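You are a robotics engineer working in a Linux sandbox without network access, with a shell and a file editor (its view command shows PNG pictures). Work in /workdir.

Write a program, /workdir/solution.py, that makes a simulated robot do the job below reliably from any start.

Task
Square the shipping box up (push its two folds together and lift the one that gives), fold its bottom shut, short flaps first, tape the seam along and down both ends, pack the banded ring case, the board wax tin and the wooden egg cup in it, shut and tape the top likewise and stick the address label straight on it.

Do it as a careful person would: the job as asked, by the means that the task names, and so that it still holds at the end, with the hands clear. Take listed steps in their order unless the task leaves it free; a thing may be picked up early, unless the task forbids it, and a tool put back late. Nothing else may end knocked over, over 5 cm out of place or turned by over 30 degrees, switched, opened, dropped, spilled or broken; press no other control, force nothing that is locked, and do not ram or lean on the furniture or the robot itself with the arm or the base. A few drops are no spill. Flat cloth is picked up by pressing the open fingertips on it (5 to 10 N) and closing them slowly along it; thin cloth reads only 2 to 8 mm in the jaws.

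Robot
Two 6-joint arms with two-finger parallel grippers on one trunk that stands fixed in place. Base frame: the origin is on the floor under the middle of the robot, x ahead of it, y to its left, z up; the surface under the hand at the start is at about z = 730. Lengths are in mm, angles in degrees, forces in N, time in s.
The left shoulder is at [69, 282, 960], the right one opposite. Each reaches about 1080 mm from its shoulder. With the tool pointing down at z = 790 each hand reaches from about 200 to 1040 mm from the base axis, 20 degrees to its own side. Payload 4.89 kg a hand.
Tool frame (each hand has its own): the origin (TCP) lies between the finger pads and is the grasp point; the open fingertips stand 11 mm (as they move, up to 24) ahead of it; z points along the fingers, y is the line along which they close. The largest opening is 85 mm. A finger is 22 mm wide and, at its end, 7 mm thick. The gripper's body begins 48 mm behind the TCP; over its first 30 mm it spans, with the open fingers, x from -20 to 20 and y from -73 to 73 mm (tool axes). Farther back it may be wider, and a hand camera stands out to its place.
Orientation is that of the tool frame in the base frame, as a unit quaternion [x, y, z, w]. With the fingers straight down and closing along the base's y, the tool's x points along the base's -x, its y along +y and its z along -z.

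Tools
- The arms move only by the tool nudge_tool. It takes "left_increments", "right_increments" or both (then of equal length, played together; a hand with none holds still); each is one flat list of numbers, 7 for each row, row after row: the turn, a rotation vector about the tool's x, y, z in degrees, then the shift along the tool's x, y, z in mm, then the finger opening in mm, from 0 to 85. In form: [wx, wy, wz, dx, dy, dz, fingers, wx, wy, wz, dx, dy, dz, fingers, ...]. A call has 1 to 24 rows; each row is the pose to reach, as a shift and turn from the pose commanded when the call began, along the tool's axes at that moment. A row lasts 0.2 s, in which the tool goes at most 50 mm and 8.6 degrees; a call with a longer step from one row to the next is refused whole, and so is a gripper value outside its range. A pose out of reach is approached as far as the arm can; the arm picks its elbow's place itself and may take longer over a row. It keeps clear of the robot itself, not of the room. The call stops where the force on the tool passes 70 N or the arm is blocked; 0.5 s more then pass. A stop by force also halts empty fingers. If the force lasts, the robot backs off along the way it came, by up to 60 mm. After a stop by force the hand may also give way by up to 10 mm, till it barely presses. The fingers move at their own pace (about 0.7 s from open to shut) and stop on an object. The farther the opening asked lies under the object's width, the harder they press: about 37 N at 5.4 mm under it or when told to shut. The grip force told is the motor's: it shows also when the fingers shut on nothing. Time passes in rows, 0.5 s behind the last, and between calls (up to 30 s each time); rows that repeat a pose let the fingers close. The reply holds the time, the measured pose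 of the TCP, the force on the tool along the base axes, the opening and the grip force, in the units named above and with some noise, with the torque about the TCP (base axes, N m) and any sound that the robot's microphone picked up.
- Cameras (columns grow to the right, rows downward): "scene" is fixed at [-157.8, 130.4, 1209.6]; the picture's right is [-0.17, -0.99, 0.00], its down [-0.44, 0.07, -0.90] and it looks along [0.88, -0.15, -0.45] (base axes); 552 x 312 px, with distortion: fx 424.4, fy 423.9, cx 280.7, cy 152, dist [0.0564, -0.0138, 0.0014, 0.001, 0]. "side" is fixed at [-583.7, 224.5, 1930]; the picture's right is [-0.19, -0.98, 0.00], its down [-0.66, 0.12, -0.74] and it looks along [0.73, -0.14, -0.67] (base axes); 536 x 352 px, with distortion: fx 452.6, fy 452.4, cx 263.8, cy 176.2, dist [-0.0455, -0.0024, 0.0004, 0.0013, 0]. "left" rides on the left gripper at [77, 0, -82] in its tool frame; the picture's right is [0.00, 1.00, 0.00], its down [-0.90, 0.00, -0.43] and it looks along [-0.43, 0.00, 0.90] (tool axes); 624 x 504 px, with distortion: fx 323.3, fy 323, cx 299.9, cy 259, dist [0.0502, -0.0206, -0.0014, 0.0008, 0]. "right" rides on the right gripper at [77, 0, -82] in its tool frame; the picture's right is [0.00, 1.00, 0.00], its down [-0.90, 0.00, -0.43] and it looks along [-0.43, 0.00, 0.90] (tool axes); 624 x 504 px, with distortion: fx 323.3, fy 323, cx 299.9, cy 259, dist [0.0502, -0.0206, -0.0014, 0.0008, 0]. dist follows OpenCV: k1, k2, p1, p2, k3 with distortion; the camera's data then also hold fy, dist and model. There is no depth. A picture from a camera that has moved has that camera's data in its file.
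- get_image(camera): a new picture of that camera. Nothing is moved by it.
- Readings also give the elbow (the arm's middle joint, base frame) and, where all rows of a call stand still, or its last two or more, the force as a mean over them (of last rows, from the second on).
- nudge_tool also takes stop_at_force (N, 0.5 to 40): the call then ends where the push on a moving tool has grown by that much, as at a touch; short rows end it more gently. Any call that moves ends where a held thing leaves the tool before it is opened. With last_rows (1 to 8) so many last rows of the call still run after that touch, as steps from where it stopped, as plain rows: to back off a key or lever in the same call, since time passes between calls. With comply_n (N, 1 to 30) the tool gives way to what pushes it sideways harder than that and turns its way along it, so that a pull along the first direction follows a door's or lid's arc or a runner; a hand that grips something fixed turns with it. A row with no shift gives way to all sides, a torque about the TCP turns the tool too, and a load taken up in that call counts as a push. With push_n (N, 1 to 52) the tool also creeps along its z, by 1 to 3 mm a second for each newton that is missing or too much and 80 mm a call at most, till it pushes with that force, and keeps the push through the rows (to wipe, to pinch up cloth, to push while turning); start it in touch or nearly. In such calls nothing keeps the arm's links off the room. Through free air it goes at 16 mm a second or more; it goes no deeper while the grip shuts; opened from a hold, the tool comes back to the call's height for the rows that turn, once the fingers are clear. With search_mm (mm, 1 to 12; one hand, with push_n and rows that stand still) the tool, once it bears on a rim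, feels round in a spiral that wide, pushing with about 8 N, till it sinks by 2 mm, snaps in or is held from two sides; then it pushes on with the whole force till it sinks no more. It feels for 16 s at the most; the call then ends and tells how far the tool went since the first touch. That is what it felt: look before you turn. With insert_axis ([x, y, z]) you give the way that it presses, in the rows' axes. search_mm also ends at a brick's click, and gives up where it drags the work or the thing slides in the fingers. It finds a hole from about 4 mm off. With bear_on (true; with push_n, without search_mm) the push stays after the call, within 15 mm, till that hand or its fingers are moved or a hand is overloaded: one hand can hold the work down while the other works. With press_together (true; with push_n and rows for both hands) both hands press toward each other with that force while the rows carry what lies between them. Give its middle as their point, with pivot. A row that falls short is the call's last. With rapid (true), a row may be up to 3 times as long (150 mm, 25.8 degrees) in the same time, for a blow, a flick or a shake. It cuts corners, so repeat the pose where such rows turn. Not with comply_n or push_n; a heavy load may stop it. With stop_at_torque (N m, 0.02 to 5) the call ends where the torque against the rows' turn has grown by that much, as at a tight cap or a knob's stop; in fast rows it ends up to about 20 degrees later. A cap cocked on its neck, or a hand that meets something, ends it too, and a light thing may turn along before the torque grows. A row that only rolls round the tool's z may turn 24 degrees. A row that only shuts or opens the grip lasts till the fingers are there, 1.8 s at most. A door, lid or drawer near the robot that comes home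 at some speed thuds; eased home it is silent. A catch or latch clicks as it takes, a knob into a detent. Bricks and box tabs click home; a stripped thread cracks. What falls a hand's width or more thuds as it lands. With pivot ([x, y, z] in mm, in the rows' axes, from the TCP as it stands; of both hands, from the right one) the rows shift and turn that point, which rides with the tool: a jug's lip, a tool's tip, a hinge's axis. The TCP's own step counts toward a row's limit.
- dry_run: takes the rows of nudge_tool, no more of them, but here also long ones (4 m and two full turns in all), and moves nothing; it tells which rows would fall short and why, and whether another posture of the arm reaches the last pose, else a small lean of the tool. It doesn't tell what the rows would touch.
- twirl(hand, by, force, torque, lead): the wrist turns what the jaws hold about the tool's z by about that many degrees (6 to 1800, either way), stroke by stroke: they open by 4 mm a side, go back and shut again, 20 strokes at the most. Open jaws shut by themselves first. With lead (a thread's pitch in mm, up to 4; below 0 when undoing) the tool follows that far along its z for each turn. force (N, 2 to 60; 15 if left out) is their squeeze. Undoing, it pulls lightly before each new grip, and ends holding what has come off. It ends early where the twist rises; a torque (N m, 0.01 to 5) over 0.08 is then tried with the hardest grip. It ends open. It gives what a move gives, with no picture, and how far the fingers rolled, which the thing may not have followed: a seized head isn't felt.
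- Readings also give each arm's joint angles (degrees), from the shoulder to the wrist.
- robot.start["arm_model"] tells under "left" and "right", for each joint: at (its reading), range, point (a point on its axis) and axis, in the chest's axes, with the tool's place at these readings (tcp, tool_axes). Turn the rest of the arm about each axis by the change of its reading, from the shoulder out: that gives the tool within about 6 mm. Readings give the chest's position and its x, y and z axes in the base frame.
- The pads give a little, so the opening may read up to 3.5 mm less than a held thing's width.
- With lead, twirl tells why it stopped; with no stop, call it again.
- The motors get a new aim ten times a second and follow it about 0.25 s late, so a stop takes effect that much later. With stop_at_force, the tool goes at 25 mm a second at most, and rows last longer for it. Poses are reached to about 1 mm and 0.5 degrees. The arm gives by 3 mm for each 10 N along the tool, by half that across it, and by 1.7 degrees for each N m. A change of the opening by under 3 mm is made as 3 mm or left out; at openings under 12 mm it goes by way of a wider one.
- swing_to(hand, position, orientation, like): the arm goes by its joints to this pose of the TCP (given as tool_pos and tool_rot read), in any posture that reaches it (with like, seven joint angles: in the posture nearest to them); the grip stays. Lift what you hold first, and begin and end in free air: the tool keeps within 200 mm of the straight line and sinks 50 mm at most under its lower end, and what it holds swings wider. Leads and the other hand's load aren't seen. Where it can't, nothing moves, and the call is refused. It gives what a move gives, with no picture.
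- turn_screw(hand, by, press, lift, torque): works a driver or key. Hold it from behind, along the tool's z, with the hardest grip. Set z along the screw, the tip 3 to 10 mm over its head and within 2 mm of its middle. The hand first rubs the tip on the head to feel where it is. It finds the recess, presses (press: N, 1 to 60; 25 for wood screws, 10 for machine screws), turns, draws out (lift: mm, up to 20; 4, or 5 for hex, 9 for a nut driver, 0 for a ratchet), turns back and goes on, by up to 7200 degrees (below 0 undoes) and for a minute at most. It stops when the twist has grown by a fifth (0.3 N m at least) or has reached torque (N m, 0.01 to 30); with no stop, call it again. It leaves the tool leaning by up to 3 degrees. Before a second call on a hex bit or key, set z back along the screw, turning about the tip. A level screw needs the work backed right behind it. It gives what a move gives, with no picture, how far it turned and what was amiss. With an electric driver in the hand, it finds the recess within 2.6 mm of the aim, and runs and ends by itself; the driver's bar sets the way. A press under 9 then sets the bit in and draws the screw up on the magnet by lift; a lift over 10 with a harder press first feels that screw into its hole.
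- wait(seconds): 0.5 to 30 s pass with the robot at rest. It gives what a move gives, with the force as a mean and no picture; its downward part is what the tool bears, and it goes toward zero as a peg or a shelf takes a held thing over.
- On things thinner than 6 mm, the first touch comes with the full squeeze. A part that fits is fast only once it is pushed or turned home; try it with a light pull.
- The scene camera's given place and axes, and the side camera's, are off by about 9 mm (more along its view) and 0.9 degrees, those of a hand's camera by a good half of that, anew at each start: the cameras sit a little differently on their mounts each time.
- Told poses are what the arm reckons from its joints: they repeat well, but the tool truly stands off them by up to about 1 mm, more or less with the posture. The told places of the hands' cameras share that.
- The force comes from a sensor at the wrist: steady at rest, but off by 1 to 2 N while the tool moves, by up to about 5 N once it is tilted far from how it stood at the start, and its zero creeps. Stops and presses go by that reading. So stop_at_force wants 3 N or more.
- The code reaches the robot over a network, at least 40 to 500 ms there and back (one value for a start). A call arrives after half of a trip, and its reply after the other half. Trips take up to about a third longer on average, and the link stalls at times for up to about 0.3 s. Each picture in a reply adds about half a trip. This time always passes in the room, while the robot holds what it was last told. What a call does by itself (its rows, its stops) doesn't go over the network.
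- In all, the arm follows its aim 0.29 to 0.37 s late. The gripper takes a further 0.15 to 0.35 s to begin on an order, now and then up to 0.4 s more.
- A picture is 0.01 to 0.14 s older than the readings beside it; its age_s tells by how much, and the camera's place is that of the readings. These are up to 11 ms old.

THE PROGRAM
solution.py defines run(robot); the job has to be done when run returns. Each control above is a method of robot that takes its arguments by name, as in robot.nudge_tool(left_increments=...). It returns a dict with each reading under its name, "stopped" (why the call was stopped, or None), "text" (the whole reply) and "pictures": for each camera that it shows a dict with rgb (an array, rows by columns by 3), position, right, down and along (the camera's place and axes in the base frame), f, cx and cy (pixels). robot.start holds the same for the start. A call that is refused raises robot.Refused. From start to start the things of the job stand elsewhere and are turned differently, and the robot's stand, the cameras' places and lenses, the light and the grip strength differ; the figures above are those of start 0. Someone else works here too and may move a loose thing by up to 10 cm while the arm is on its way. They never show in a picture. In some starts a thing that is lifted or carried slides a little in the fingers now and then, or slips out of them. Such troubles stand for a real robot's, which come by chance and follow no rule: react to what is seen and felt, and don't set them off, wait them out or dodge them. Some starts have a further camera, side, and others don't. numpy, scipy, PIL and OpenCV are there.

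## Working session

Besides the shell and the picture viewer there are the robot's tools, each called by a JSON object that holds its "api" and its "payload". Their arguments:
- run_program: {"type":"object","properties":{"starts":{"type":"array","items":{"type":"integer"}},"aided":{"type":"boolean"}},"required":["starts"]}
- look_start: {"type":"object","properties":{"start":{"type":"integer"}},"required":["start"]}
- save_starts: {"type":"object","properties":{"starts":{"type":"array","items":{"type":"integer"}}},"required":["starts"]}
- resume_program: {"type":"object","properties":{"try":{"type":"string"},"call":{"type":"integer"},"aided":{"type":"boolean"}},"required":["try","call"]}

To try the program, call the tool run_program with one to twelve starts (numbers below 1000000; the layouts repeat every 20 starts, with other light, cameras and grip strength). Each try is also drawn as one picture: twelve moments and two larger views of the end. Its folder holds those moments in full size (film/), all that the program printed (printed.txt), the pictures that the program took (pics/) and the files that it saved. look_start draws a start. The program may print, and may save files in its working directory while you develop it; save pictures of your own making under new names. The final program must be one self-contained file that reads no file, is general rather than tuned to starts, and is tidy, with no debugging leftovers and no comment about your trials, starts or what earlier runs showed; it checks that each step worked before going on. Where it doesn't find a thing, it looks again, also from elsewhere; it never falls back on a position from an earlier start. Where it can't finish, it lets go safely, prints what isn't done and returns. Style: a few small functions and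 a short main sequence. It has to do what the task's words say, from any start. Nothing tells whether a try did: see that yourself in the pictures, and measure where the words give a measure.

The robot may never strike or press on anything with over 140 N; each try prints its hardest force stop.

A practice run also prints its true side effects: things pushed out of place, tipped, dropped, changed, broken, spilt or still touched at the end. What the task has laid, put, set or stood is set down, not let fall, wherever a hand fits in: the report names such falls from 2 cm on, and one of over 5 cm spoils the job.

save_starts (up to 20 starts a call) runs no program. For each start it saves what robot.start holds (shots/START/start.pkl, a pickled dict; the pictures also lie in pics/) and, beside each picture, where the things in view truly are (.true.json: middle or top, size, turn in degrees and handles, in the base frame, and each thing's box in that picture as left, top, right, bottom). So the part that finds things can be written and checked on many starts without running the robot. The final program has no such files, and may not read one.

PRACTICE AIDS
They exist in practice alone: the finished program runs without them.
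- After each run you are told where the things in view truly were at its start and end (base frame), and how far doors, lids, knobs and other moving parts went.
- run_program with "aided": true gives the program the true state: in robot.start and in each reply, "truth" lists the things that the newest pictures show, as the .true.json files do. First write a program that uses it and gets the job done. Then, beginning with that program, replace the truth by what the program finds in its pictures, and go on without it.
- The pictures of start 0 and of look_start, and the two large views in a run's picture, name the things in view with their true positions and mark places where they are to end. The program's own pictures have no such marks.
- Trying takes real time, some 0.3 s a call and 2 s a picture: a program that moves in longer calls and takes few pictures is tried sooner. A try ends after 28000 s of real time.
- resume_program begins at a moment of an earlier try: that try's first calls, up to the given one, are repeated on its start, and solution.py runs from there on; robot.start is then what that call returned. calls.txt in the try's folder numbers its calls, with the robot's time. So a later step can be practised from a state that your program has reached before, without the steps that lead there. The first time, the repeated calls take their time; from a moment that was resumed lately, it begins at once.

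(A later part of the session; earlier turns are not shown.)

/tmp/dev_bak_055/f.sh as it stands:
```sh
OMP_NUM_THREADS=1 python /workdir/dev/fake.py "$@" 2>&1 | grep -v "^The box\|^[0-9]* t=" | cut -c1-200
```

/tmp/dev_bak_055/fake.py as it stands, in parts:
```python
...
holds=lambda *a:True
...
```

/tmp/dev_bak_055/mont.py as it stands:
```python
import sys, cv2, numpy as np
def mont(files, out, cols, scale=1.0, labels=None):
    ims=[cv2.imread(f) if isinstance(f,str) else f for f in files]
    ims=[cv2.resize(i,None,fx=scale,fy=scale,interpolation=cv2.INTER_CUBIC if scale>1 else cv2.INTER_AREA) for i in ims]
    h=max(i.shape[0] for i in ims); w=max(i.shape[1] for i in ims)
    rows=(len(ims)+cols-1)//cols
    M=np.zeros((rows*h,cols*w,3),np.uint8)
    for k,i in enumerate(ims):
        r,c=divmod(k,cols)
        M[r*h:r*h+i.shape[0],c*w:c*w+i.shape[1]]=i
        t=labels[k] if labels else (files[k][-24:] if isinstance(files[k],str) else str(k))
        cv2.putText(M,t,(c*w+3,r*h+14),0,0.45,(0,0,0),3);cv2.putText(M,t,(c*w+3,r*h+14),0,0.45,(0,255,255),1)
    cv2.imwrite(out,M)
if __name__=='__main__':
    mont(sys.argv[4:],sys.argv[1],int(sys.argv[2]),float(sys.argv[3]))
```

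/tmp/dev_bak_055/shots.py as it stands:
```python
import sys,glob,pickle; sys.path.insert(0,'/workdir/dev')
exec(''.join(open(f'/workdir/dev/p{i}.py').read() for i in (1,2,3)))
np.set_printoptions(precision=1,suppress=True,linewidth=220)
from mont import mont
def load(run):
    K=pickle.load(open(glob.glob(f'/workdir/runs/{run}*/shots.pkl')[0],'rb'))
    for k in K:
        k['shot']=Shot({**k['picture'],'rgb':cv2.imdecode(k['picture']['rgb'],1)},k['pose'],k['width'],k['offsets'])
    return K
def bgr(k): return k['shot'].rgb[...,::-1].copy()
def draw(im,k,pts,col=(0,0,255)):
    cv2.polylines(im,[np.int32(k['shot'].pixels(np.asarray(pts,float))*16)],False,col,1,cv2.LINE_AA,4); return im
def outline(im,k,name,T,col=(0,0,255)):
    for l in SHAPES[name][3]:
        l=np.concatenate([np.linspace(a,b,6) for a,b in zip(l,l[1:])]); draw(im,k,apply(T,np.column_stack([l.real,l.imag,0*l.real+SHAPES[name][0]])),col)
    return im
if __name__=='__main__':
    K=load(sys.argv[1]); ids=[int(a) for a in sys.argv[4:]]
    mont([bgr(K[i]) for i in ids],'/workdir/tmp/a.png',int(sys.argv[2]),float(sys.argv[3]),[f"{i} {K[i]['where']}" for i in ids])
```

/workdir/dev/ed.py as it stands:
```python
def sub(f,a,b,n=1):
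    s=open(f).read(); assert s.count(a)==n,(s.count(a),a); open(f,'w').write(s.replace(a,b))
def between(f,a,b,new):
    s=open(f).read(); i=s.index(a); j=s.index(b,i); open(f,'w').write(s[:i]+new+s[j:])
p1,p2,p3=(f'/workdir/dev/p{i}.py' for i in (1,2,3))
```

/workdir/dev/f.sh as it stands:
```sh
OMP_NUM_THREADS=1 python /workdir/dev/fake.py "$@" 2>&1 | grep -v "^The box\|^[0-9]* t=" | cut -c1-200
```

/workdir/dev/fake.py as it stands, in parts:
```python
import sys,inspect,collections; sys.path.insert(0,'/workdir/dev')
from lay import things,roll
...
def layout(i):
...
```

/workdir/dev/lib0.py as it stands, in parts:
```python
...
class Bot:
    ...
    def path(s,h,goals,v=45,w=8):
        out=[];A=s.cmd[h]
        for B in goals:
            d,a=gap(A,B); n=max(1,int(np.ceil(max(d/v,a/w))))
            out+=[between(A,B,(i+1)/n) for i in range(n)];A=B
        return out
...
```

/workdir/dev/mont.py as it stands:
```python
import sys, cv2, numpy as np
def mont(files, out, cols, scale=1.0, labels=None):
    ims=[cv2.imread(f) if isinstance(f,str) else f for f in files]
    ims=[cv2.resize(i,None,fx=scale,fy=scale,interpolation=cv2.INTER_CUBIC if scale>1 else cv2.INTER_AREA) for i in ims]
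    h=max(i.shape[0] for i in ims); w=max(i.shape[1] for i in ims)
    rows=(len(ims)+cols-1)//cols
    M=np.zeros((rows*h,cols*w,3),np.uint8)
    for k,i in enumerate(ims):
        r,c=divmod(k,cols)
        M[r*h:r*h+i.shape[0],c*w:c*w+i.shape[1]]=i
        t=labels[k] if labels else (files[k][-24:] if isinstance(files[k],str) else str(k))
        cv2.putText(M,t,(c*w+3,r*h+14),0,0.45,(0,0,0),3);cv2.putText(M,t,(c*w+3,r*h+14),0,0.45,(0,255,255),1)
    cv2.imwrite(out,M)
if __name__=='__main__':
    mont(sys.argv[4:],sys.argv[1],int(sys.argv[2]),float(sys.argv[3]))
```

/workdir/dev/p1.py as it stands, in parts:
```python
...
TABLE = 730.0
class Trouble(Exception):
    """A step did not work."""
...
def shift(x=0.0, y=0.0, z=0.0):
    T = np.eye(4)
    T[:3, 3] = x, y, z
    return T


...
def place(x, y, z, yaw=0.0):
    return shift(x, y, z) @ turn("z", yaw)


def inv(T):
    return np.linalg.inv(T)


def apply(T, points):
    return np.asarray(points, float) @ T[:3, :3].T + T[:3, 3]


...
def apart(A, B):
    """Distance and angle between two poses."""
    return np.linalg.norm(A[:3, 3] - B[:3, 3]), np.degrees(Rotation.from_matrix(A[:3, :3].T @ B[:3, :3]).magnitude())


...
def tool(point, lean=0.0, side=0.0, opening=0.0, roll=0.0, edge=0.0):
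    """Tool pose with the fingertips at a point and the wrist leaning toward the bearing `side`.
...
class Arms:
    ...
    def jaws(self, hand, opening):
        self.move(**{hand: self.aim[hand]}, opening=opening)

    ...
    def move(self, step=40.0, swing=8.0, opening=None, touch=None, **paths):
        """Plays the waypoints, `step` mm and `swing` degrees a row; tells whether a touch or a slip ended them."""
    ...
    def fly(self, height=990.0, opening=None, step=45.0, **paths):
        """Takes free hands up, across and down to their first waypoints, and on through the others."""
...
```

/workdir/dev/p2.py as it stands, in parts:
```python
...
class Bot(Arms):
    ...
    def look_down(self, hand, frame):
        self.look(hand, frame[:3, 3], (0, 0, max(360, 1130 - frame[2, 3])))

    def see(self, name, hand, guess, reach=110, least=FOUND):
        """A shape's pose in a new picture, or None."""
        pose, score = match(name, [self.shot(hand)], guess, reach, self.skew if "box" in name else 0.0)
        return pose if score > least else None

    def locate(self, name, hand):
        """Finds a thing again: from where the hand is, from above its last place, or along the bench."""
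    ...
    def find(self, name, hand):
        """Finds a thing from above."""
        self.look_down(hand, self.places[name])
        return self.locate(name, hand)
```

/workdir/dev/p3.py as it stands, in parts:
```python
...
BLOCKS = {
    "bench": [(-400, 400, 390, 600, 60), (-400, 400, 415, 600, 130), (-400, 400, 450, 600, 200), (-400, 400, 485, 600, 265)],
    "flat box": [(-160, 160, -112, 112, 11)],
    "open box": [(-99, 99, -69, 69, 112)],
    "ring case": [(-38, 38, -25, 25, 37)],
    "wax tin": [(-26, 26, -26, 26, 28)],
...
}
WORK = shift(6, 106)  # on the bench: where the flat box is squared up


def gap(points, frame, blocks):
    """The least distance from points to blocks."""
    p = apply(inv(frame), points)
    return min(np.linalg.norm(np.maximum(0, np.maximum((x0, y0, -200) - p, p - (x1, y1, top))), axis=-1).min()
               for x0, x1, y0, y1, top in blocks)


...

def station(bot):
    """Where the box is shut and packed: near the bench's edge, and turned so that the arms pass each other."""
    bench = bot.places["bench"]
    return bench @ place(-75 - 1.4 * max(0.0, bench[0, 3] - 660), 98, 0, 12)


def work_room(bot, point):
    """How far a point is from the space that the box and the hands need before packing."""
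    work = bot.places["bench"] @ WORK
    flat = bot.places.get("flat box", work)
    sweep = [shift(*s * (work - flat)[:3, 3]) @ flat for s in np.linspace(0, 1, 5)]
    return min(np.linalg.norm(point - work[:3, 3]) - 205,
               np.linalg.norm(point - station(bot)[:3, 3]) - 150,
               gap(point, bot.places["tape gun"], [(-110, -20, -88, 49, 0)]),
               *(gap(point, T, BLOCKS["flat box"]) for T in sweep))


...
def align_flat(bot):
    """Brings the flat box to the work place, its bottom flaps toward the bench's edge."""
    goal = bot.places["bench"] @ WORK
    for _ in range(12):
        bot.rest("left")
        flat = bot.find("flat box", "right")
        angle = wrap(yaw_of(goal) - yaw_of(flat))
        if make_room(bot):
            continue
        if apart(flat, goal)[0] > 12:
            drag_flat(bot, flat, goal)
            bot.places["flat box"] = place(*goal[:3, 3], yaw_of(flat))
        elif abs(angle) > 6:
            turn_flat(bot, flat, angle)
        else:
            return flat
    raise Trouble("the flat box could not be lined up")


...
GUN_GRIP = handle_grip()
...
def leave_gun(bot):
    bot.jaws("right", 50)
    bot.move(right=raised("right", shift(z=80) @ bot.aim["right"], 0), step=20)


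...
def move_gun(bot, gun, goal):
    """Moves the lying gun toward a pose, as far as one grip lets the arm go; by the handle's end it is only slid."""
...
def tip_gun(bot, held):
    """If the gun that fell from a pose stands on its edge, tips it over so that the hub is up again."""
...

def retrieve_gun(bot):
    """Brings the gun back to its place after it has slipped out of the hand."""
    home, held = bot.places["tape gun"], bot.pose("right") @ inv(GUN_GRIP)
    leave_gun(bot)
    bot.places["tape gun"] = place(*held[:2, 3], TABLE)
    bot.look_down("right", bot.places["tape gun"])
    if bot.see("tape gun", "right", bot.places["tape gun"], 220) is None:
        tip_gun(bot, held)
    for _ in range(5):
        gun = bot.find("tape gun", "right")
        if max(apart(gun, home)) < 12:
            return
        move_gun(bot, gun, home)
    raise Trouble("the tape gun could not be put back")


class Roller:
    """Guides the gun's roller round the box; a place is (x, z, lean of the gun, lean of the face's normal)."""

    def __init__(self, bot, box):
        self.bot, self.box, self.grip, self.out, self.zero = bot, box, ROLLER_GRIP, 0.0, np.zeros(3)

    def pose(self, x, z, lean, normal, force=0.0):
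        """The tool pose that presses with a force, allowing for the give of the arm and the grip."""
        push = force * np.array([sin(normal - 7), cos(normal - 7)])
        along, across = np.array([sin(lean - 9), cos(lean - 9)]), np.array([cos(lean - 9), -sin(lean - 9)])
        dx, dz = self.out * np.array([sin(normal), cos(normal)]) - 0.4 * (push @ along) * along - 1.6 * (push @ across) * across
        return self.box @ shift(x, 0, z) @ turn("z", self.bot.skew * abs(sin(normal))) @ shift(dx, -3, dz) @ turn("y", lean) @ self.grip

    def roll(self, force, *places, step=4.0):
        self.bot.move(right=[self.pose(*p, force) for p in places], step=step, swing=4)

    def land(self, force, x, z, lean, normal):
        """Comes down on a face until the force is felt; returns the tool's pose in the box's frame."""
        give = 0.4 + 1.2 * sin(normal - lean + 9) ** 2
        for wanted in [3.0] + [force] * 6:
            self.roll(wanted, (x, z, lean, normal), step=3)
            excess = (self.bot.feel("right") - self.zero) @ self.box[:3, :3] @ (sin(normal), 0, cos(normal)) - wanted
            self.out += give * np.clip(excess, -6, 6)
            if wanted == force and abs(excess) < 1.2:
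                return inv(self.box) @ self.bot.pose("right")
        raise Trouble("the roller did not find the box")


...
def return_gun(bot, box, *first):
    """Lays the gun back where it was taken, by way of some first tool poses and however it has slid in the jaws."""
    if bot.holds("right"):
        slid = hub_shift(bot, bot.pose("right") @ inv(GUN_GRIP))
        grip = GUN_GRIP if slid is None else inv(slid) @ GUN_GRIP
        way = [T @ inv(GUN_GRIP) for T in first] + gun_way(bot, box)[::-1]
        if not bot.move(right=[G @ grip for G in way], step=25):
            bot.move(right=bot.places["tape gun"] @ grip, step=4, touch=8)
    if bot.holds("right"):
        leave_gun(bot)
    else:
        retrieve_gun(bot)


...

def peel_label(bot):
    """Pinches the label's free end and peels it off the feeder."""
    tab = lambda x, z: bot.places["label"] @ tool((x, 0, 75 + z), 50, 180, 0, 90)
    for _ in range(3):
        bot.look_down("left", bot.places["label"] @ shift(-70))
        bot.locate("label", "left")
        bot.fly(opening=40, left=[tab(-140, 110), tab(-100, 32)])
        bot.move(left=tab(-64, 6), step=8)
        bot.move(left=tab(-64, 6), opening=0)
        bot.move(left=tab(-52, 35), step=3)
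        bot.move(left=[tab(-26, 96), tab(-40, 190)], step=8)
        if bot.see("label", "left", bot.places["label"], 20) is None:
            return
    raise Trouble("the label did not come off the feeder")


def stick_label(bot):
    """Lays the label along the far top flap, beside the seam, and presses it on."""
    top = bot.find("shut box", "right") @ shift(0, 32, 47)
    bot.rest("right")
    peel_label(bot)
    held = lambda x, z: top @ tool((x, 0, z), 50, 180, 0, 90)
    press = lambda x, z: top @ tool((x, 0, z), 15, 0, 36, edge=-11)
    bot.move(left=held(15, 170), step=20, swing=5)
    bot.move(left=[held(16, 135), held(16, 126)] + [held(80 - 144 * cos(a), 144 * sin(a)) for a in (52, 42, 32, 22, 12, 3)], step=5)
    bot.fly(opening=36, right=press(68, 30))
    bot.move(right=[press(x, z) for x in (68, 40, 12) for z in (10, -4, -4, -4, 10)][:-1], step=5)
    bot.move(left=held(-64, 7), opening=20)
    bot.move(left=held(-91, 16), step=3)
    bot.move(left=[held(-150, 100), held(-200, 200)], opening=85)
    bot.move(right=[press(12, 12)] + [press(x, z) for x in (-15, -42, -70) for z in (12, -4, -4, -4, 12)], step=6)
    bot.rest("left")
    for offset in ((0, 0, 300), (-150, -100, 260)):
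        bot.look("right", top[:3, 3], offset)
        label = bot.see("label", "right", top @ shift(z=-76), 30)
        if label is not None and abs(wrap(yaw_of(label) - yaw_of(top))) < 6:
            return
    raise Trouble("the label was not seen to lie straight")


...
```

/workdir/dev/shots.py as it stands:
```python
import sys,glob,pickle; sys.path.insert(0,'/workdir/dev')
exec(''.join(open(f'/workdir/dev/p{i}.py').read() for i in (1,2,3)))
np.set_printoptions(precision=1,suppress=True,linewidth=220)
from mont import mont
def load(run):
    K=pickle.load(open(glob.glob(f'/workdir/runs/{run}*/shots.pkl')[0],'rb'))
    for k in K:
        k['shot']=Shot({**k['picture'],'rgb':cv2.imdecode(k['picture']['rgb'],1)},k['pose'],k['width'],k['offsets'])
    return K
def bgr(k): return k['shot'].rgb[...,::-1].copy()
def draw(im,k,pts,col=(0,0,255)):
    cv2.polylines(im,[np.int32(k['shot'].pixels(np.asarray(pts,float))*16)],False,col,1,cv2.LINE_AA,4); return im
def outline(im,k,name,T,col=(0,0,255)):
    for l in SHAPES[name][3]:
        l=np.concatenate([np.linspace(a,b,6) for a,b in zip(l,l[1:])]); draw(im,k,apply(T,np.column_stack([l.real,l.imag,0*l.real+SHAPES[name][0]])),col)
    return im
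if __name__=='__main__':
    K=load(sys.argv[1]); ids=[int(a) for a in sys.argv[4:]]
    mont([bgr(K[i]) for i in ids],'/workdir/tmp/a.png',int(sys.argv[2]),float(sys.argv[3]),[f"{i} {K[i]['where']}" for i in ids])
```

```bash
cd /workdir; python - <<'E'
import sys; sys.path.insert(0,'/workdir/dev')
from ed import *
sub(p3,'WORK = shift(6, 106)  # on the bench: where the flat box is squared up\n','')
sub(p3,'''def station(bot):''','''def work_place(bot):
    """Where the flat box is squared up: at the bench's edge, with room to fold it toward the label feeder."""
    flap = [(-157 - z, y, z) for z in (50, 75) for y in (45, 80, 112)]
    return max((bot.places["bench"] @ shift(x, 106) for x in range(6, 57, 5)),
               key=lambda T: min(28, gap(apply(T, flap), bot.places["label"], BLOCKS["label"])))


def station(bot):''')
sub(p3,'work = bot.places["bench"] @ WORK','work = work_place(bot)')
sub(p3,'goal = bot.places["bench"] @ WORK','goal = work_place(bot)')
between(p3,'def peel_label','def stick_label','''def peel_label(bot):
    """Pinches the label's free end, reaching lower if that hangs down, and peels it off the feeder."""
    tab = lambda x, z: bot.places["label"] @ tool((x, 0, 75 + z), 50, 180, 0, 90)
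    for x, z in ((-64, 5), (-63, -6), (-62, -1), (-62, -11)):
        bot.look_down("left", bot.places["label"] @ shift(-70))
        bot.locate("label", "left")
        bot.fly(opening=56, left=[tab(-140, 110), tab(x - 36, z + 26)])
        bot.move(left=tab(x, z), step=5, touch=8)
        bot.jaws("left", 0)
        bot.move(left=tab(-52, 35), step=3)
        bot.move(left=[tab(-26, 96), tab(-40, 190)], step=8)
        if bot.see("label", "left", bot.places["label"], 20) is None:
            return
    raise Trouble("the label did not come off the feeder")


''')
between(p3,'def retrieve_gun','class Roller','''def release_gun(bot):
    """Lets the gun go and sees that it lies at its place; if it has slipped, brings it there."""
    home, held = bot.places["tape gun"], bot.pose("right") @ inv(GUN_GRIP)
    leave_gun(bot)
    bot.places["tape gun"] = place(*held[:2, 3], TABLE)
    bot.look_down("right", bot.places["tape gun"])
    if bot.see("tape gun", "right", bot.places["tape gun"], 220) is None:
        tip_gun(bot, held)
    for _ in range(5):
        gun = bot.find("tape gun", "right")
        if max(apart(gun, home)) < 15:
            return
        move_gun(bot, gun, home)
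    raise Trouble("the tape gun could not be put back")


''')
sub(p3,'''    if bot.holds("right"):
        leave_gun(bot)
    else:
        retrieve_gun(bot)
''','''    release_gun(bot)
''')
E
sed -i 's/ retrieve_gun / /' dev/trace.txt
cat > tmp/g1.py <<'E'
import sys; sys.argv=['x']; __name__='x'
exec(open('/workdir/dev/fake.py').read())
class b: pass
for i in range(20):
    b.places=layout(i); W=work_place(b); flap = [(-157 - z, y, z) for z in (50, 75) for y in (45, 80, 112)]
    print(i,(inv(b.places['bench'])@W)[0,3].round(),gap(apply(W, flap), b.places["label"], BLOCKS["label"]).round(),end='; ')
E
python tmp/g1.py; sh dev/f.sh 11 18 1 4 15; python dev/build.py from 062_start118 7
```

```text
0 6.0 104.0; 1 6.0 35.0; 2 6.0 96.0; 3 6.0 47.0; 4 6.0 41.0; 5 6.0 39.0; 6 6.0 47.0; 7 6.0 84.0; 8 6.0 47.0; 9 6.0 86.0; 10 6.0 38.0; 11 56.0 32.0; 12 6.0 41.0; 13 6.0 92.0; 14 6.0 47.0; 15 6.0 56.0; 16 6.0 74.0; 17 6.0 80.0; 18 56.0 21.0; 19 6.0 63.0; mapstar/square_up/overfold                        tabl        n=5 worst -8 @11  [11, 18, 1, 4, 15]
take_gun/take_gun/grip_gun                        ring caser  n=1 worst 5 @1  [1]
grip_gun/grasp/jaws                               ring caser  n=1 worst 5 @1  [1]
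seal/lay_tape/return_gun                          ring caser  n=1 worst 5 @1  [1]
release_gun/leave_gun/jaws                        ring caser  n=1 worst 5 @1  [1]
tip_over/carry/take_box                           trunkl      n=1 worst 19 @15  [15]
resume 062_start118 499
```

{"api": "resume_program", "payload": {"try": "062_start118", "call": 499, "aided": true}}

```text
start 118: the program ran to its end; ended at 1274 s after 46 calls; force stops 0; side effects: none; picture: runs/064_start118/film.png
truly, at the start (base frame, mm): shipping box middle [662.0, -86.0, 732.0], turned 41.0 degrees; banded ring case middle [815.0, -169.0, 748.0], turned 37.0 degrees; shipping box inside top [688.0, -116.0, 798.0], turned 41.0 degrees; board wax tin middle [407.0, 19.0, 744.0], turned 37.0 degrees; wooden egg cup middle [497.0, 51.0, 750.0], turned -173.0 degrees; address label middle [587.0, 177.0, 805.0], turned -42.0 degrees; wrapping paper roll middle [725.0, 399.0, 855.0], turned -45.0 degrees; label feeder middle [589.0, 179.0, 767.0], turned -42.0 degrees; shipping box left bottom flap middle [689.0, -162.0, 738.0], turned to 0.0 degrees (shut 90.0, open 0.0); shipping box back top flap middle [707.0, 59.0, 740.0], turned to 0.0 degrees (shut 90.0, open 0.0); shipping box right top flap middle [733.0, 76.0, 734.0], turned to -0.0 degrees (shut 90.0, open 0.0); shipping box left wall middle [640.0, -106.0, 738.0], turned to 2.0 degrees (shut 90.0, open 0.0); shipping box front bottom flap middle [714.0, -145.0, 732.0], turned to 0.0 degrees (shut 90.0, open 0.0); packing leaflet middle [920.0, 156.0, 863.0], turned -40.0 degrees; shipping box left top flap middle [590.0, -50.0, 738.0], turned to 0.0 degrees (shut 90.0, open 0.0); shipping box back wall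 middle [760.0, 0.0, 740.0], turned to 178.0 degrees (shut 90.0, open 0.0)
truly, at the end (base frame, mm): shipping box middle [608.0, -28.0, 777.0], turned -33.0 degrees; address label middle [587.0, -56.0, 825.0], turned -123.0 degrees; wrapping paper roll middle [725.0, 399.0, 855.0], turned -45.0 degrees; shipping box back top flap middle [558.0, -115.0, 823.0], turned to 90.2 degrees (shut 90.0, open 0.0); label feeder middle [589.0, 179.0, 767.0], turned -42.0 degrees; shipping box back wall middle [539.0, -143.0, 777.0], turned to 92.8 degrees (shut 90.0, open 0.0); shipping box right top flap middle [626.0, -122.0, 819.0], turned to 90.0 degrees (shut 90.0, open 0.0)
truly, parts that move: shipping box left bottom flap turns from 90 (shut) to 0 (open) degrees: 0 at the start, 0 to 0 on the way, 0 at the end; shipping box back top flap turns from 90 (shut) to 0 (open) degrees: 0 at the start, 0 to 90.3 on the way, 90.2 at the end; shipping box right top flap turns from 90 (shut) to 0 (open) degrees: -0 at the start, -0 to 90 on the way, 90 at the end; shipping box left wall turns from 90 (shut) to 0 (open) degrees: 2 at the start, 2 to 87.2 on the way, 87.2 at the end; shipping box front bottom flap turns from 90 (shut) to 0 (open) degrees: 0 at the start, 0 to 0 on the way, 0 at the end; shipping box left top flap turns from 90 (shut) to 0 (open) degrees: 0 at the start, 0 to 90 on the way, 90 at the end; shipping box back wall turns from 90 (shut) to 0 (open) degrees: 178 at the start, 92.8 to 178 on the way, 92.8 at the end; shipping box front top flap turns from 90 (shut) to 0 (open) degrees: 90.3 at the start, 90.3 to 90.4 on the way, 90.4 at the end
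The box is packed, taped and labelled.
calls 545, 1274 s
```

```bash
cd /workdir; grep -v "pic " runs/064_start118/log.txt | cut -c1-170; python - <<'E'
import sys; sys.path.insert(0,'/workdir/dev')
from shots import *
K=load('064_start118'); print(len(K))
mont([bgr(k) for k in K[-2:]],'/workdir/tmp/a.png',2,0.9,['peeled','final'])
E
```

```text
[499 0s] ===== 7 stick the label on
[502 1152s] match shut box 0.67 [573.4 -84.1 777. ] -33.5 off [-0.3 -0.3] -0.0
[504 1158s] > peel_label
[507 1162s] match label 0.79 [588.7 178.4 730. ] 47.7 off [2.2 0.2] -0.0
[514 1180s] match label 0.77 [587.3 177.2 730. ] 47.7 off [-1.8  0.2] -0.0
[517 1185s] match label 0.79 [589.4 178.  730. ] 47.7 off [ 0.2 -0.8] -0.0
[522 1199s]   TRUE address label [588.0, 178.0, 810.0] -> [594.0, 184.0, 827.0] -42.0 tilt 0
[523 1204s]   TRUE address label [594.0, 184.0, 827.0] -> [579.0, 167.0, 938.0] -42.0 tilt 67
[524 1204s] match label 0.29 [591.  220.2 730. ] 47.7 off [32.2 27.2] -0.0
[525 1209s]   TRUE address label [579.0, 167.0, 938.0] -> [624.0, -79.0, 936.0] -123.0 tilt 66
[526 1215s]   TRUE address label [624.0, -79.0, 936.0] -> [604.0, -66.0, 873.0] -123.0 tilt 41
[527 1220s]   TRUE address label [604.0, -66.0, 873.0] -> [591.0, -56.0, 835.0] -123.0 tilt 0
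[535 1246s] stick_label:1224<step:1370 STOP stopped in row 5 (right hand): the held thing left the tool; the comma [4.  0.8] 
[537 1254s] stick_label:1224<step:1370 STOP stopped in row 3 (right hand): the held thing left the tool; the comma [3.9 0.7] 
[543 1267s] match label 0.74 [586.1 -56.3 748. ] -33.5 off [-4.8 -1.8] -0.0
6
```

View /workdir/tmp/a.png

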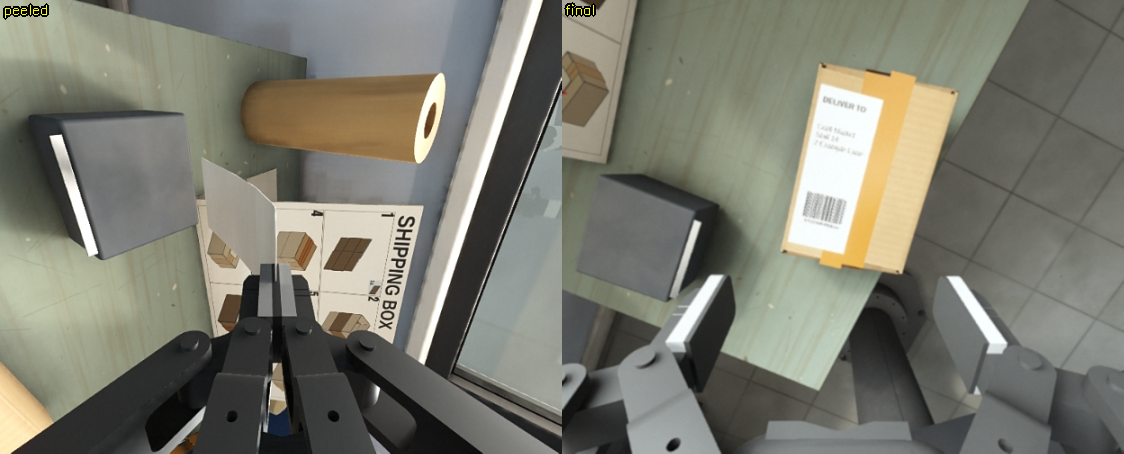

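```bash
cd /workdir; python dev/build.py
```

```text
(no output)
```

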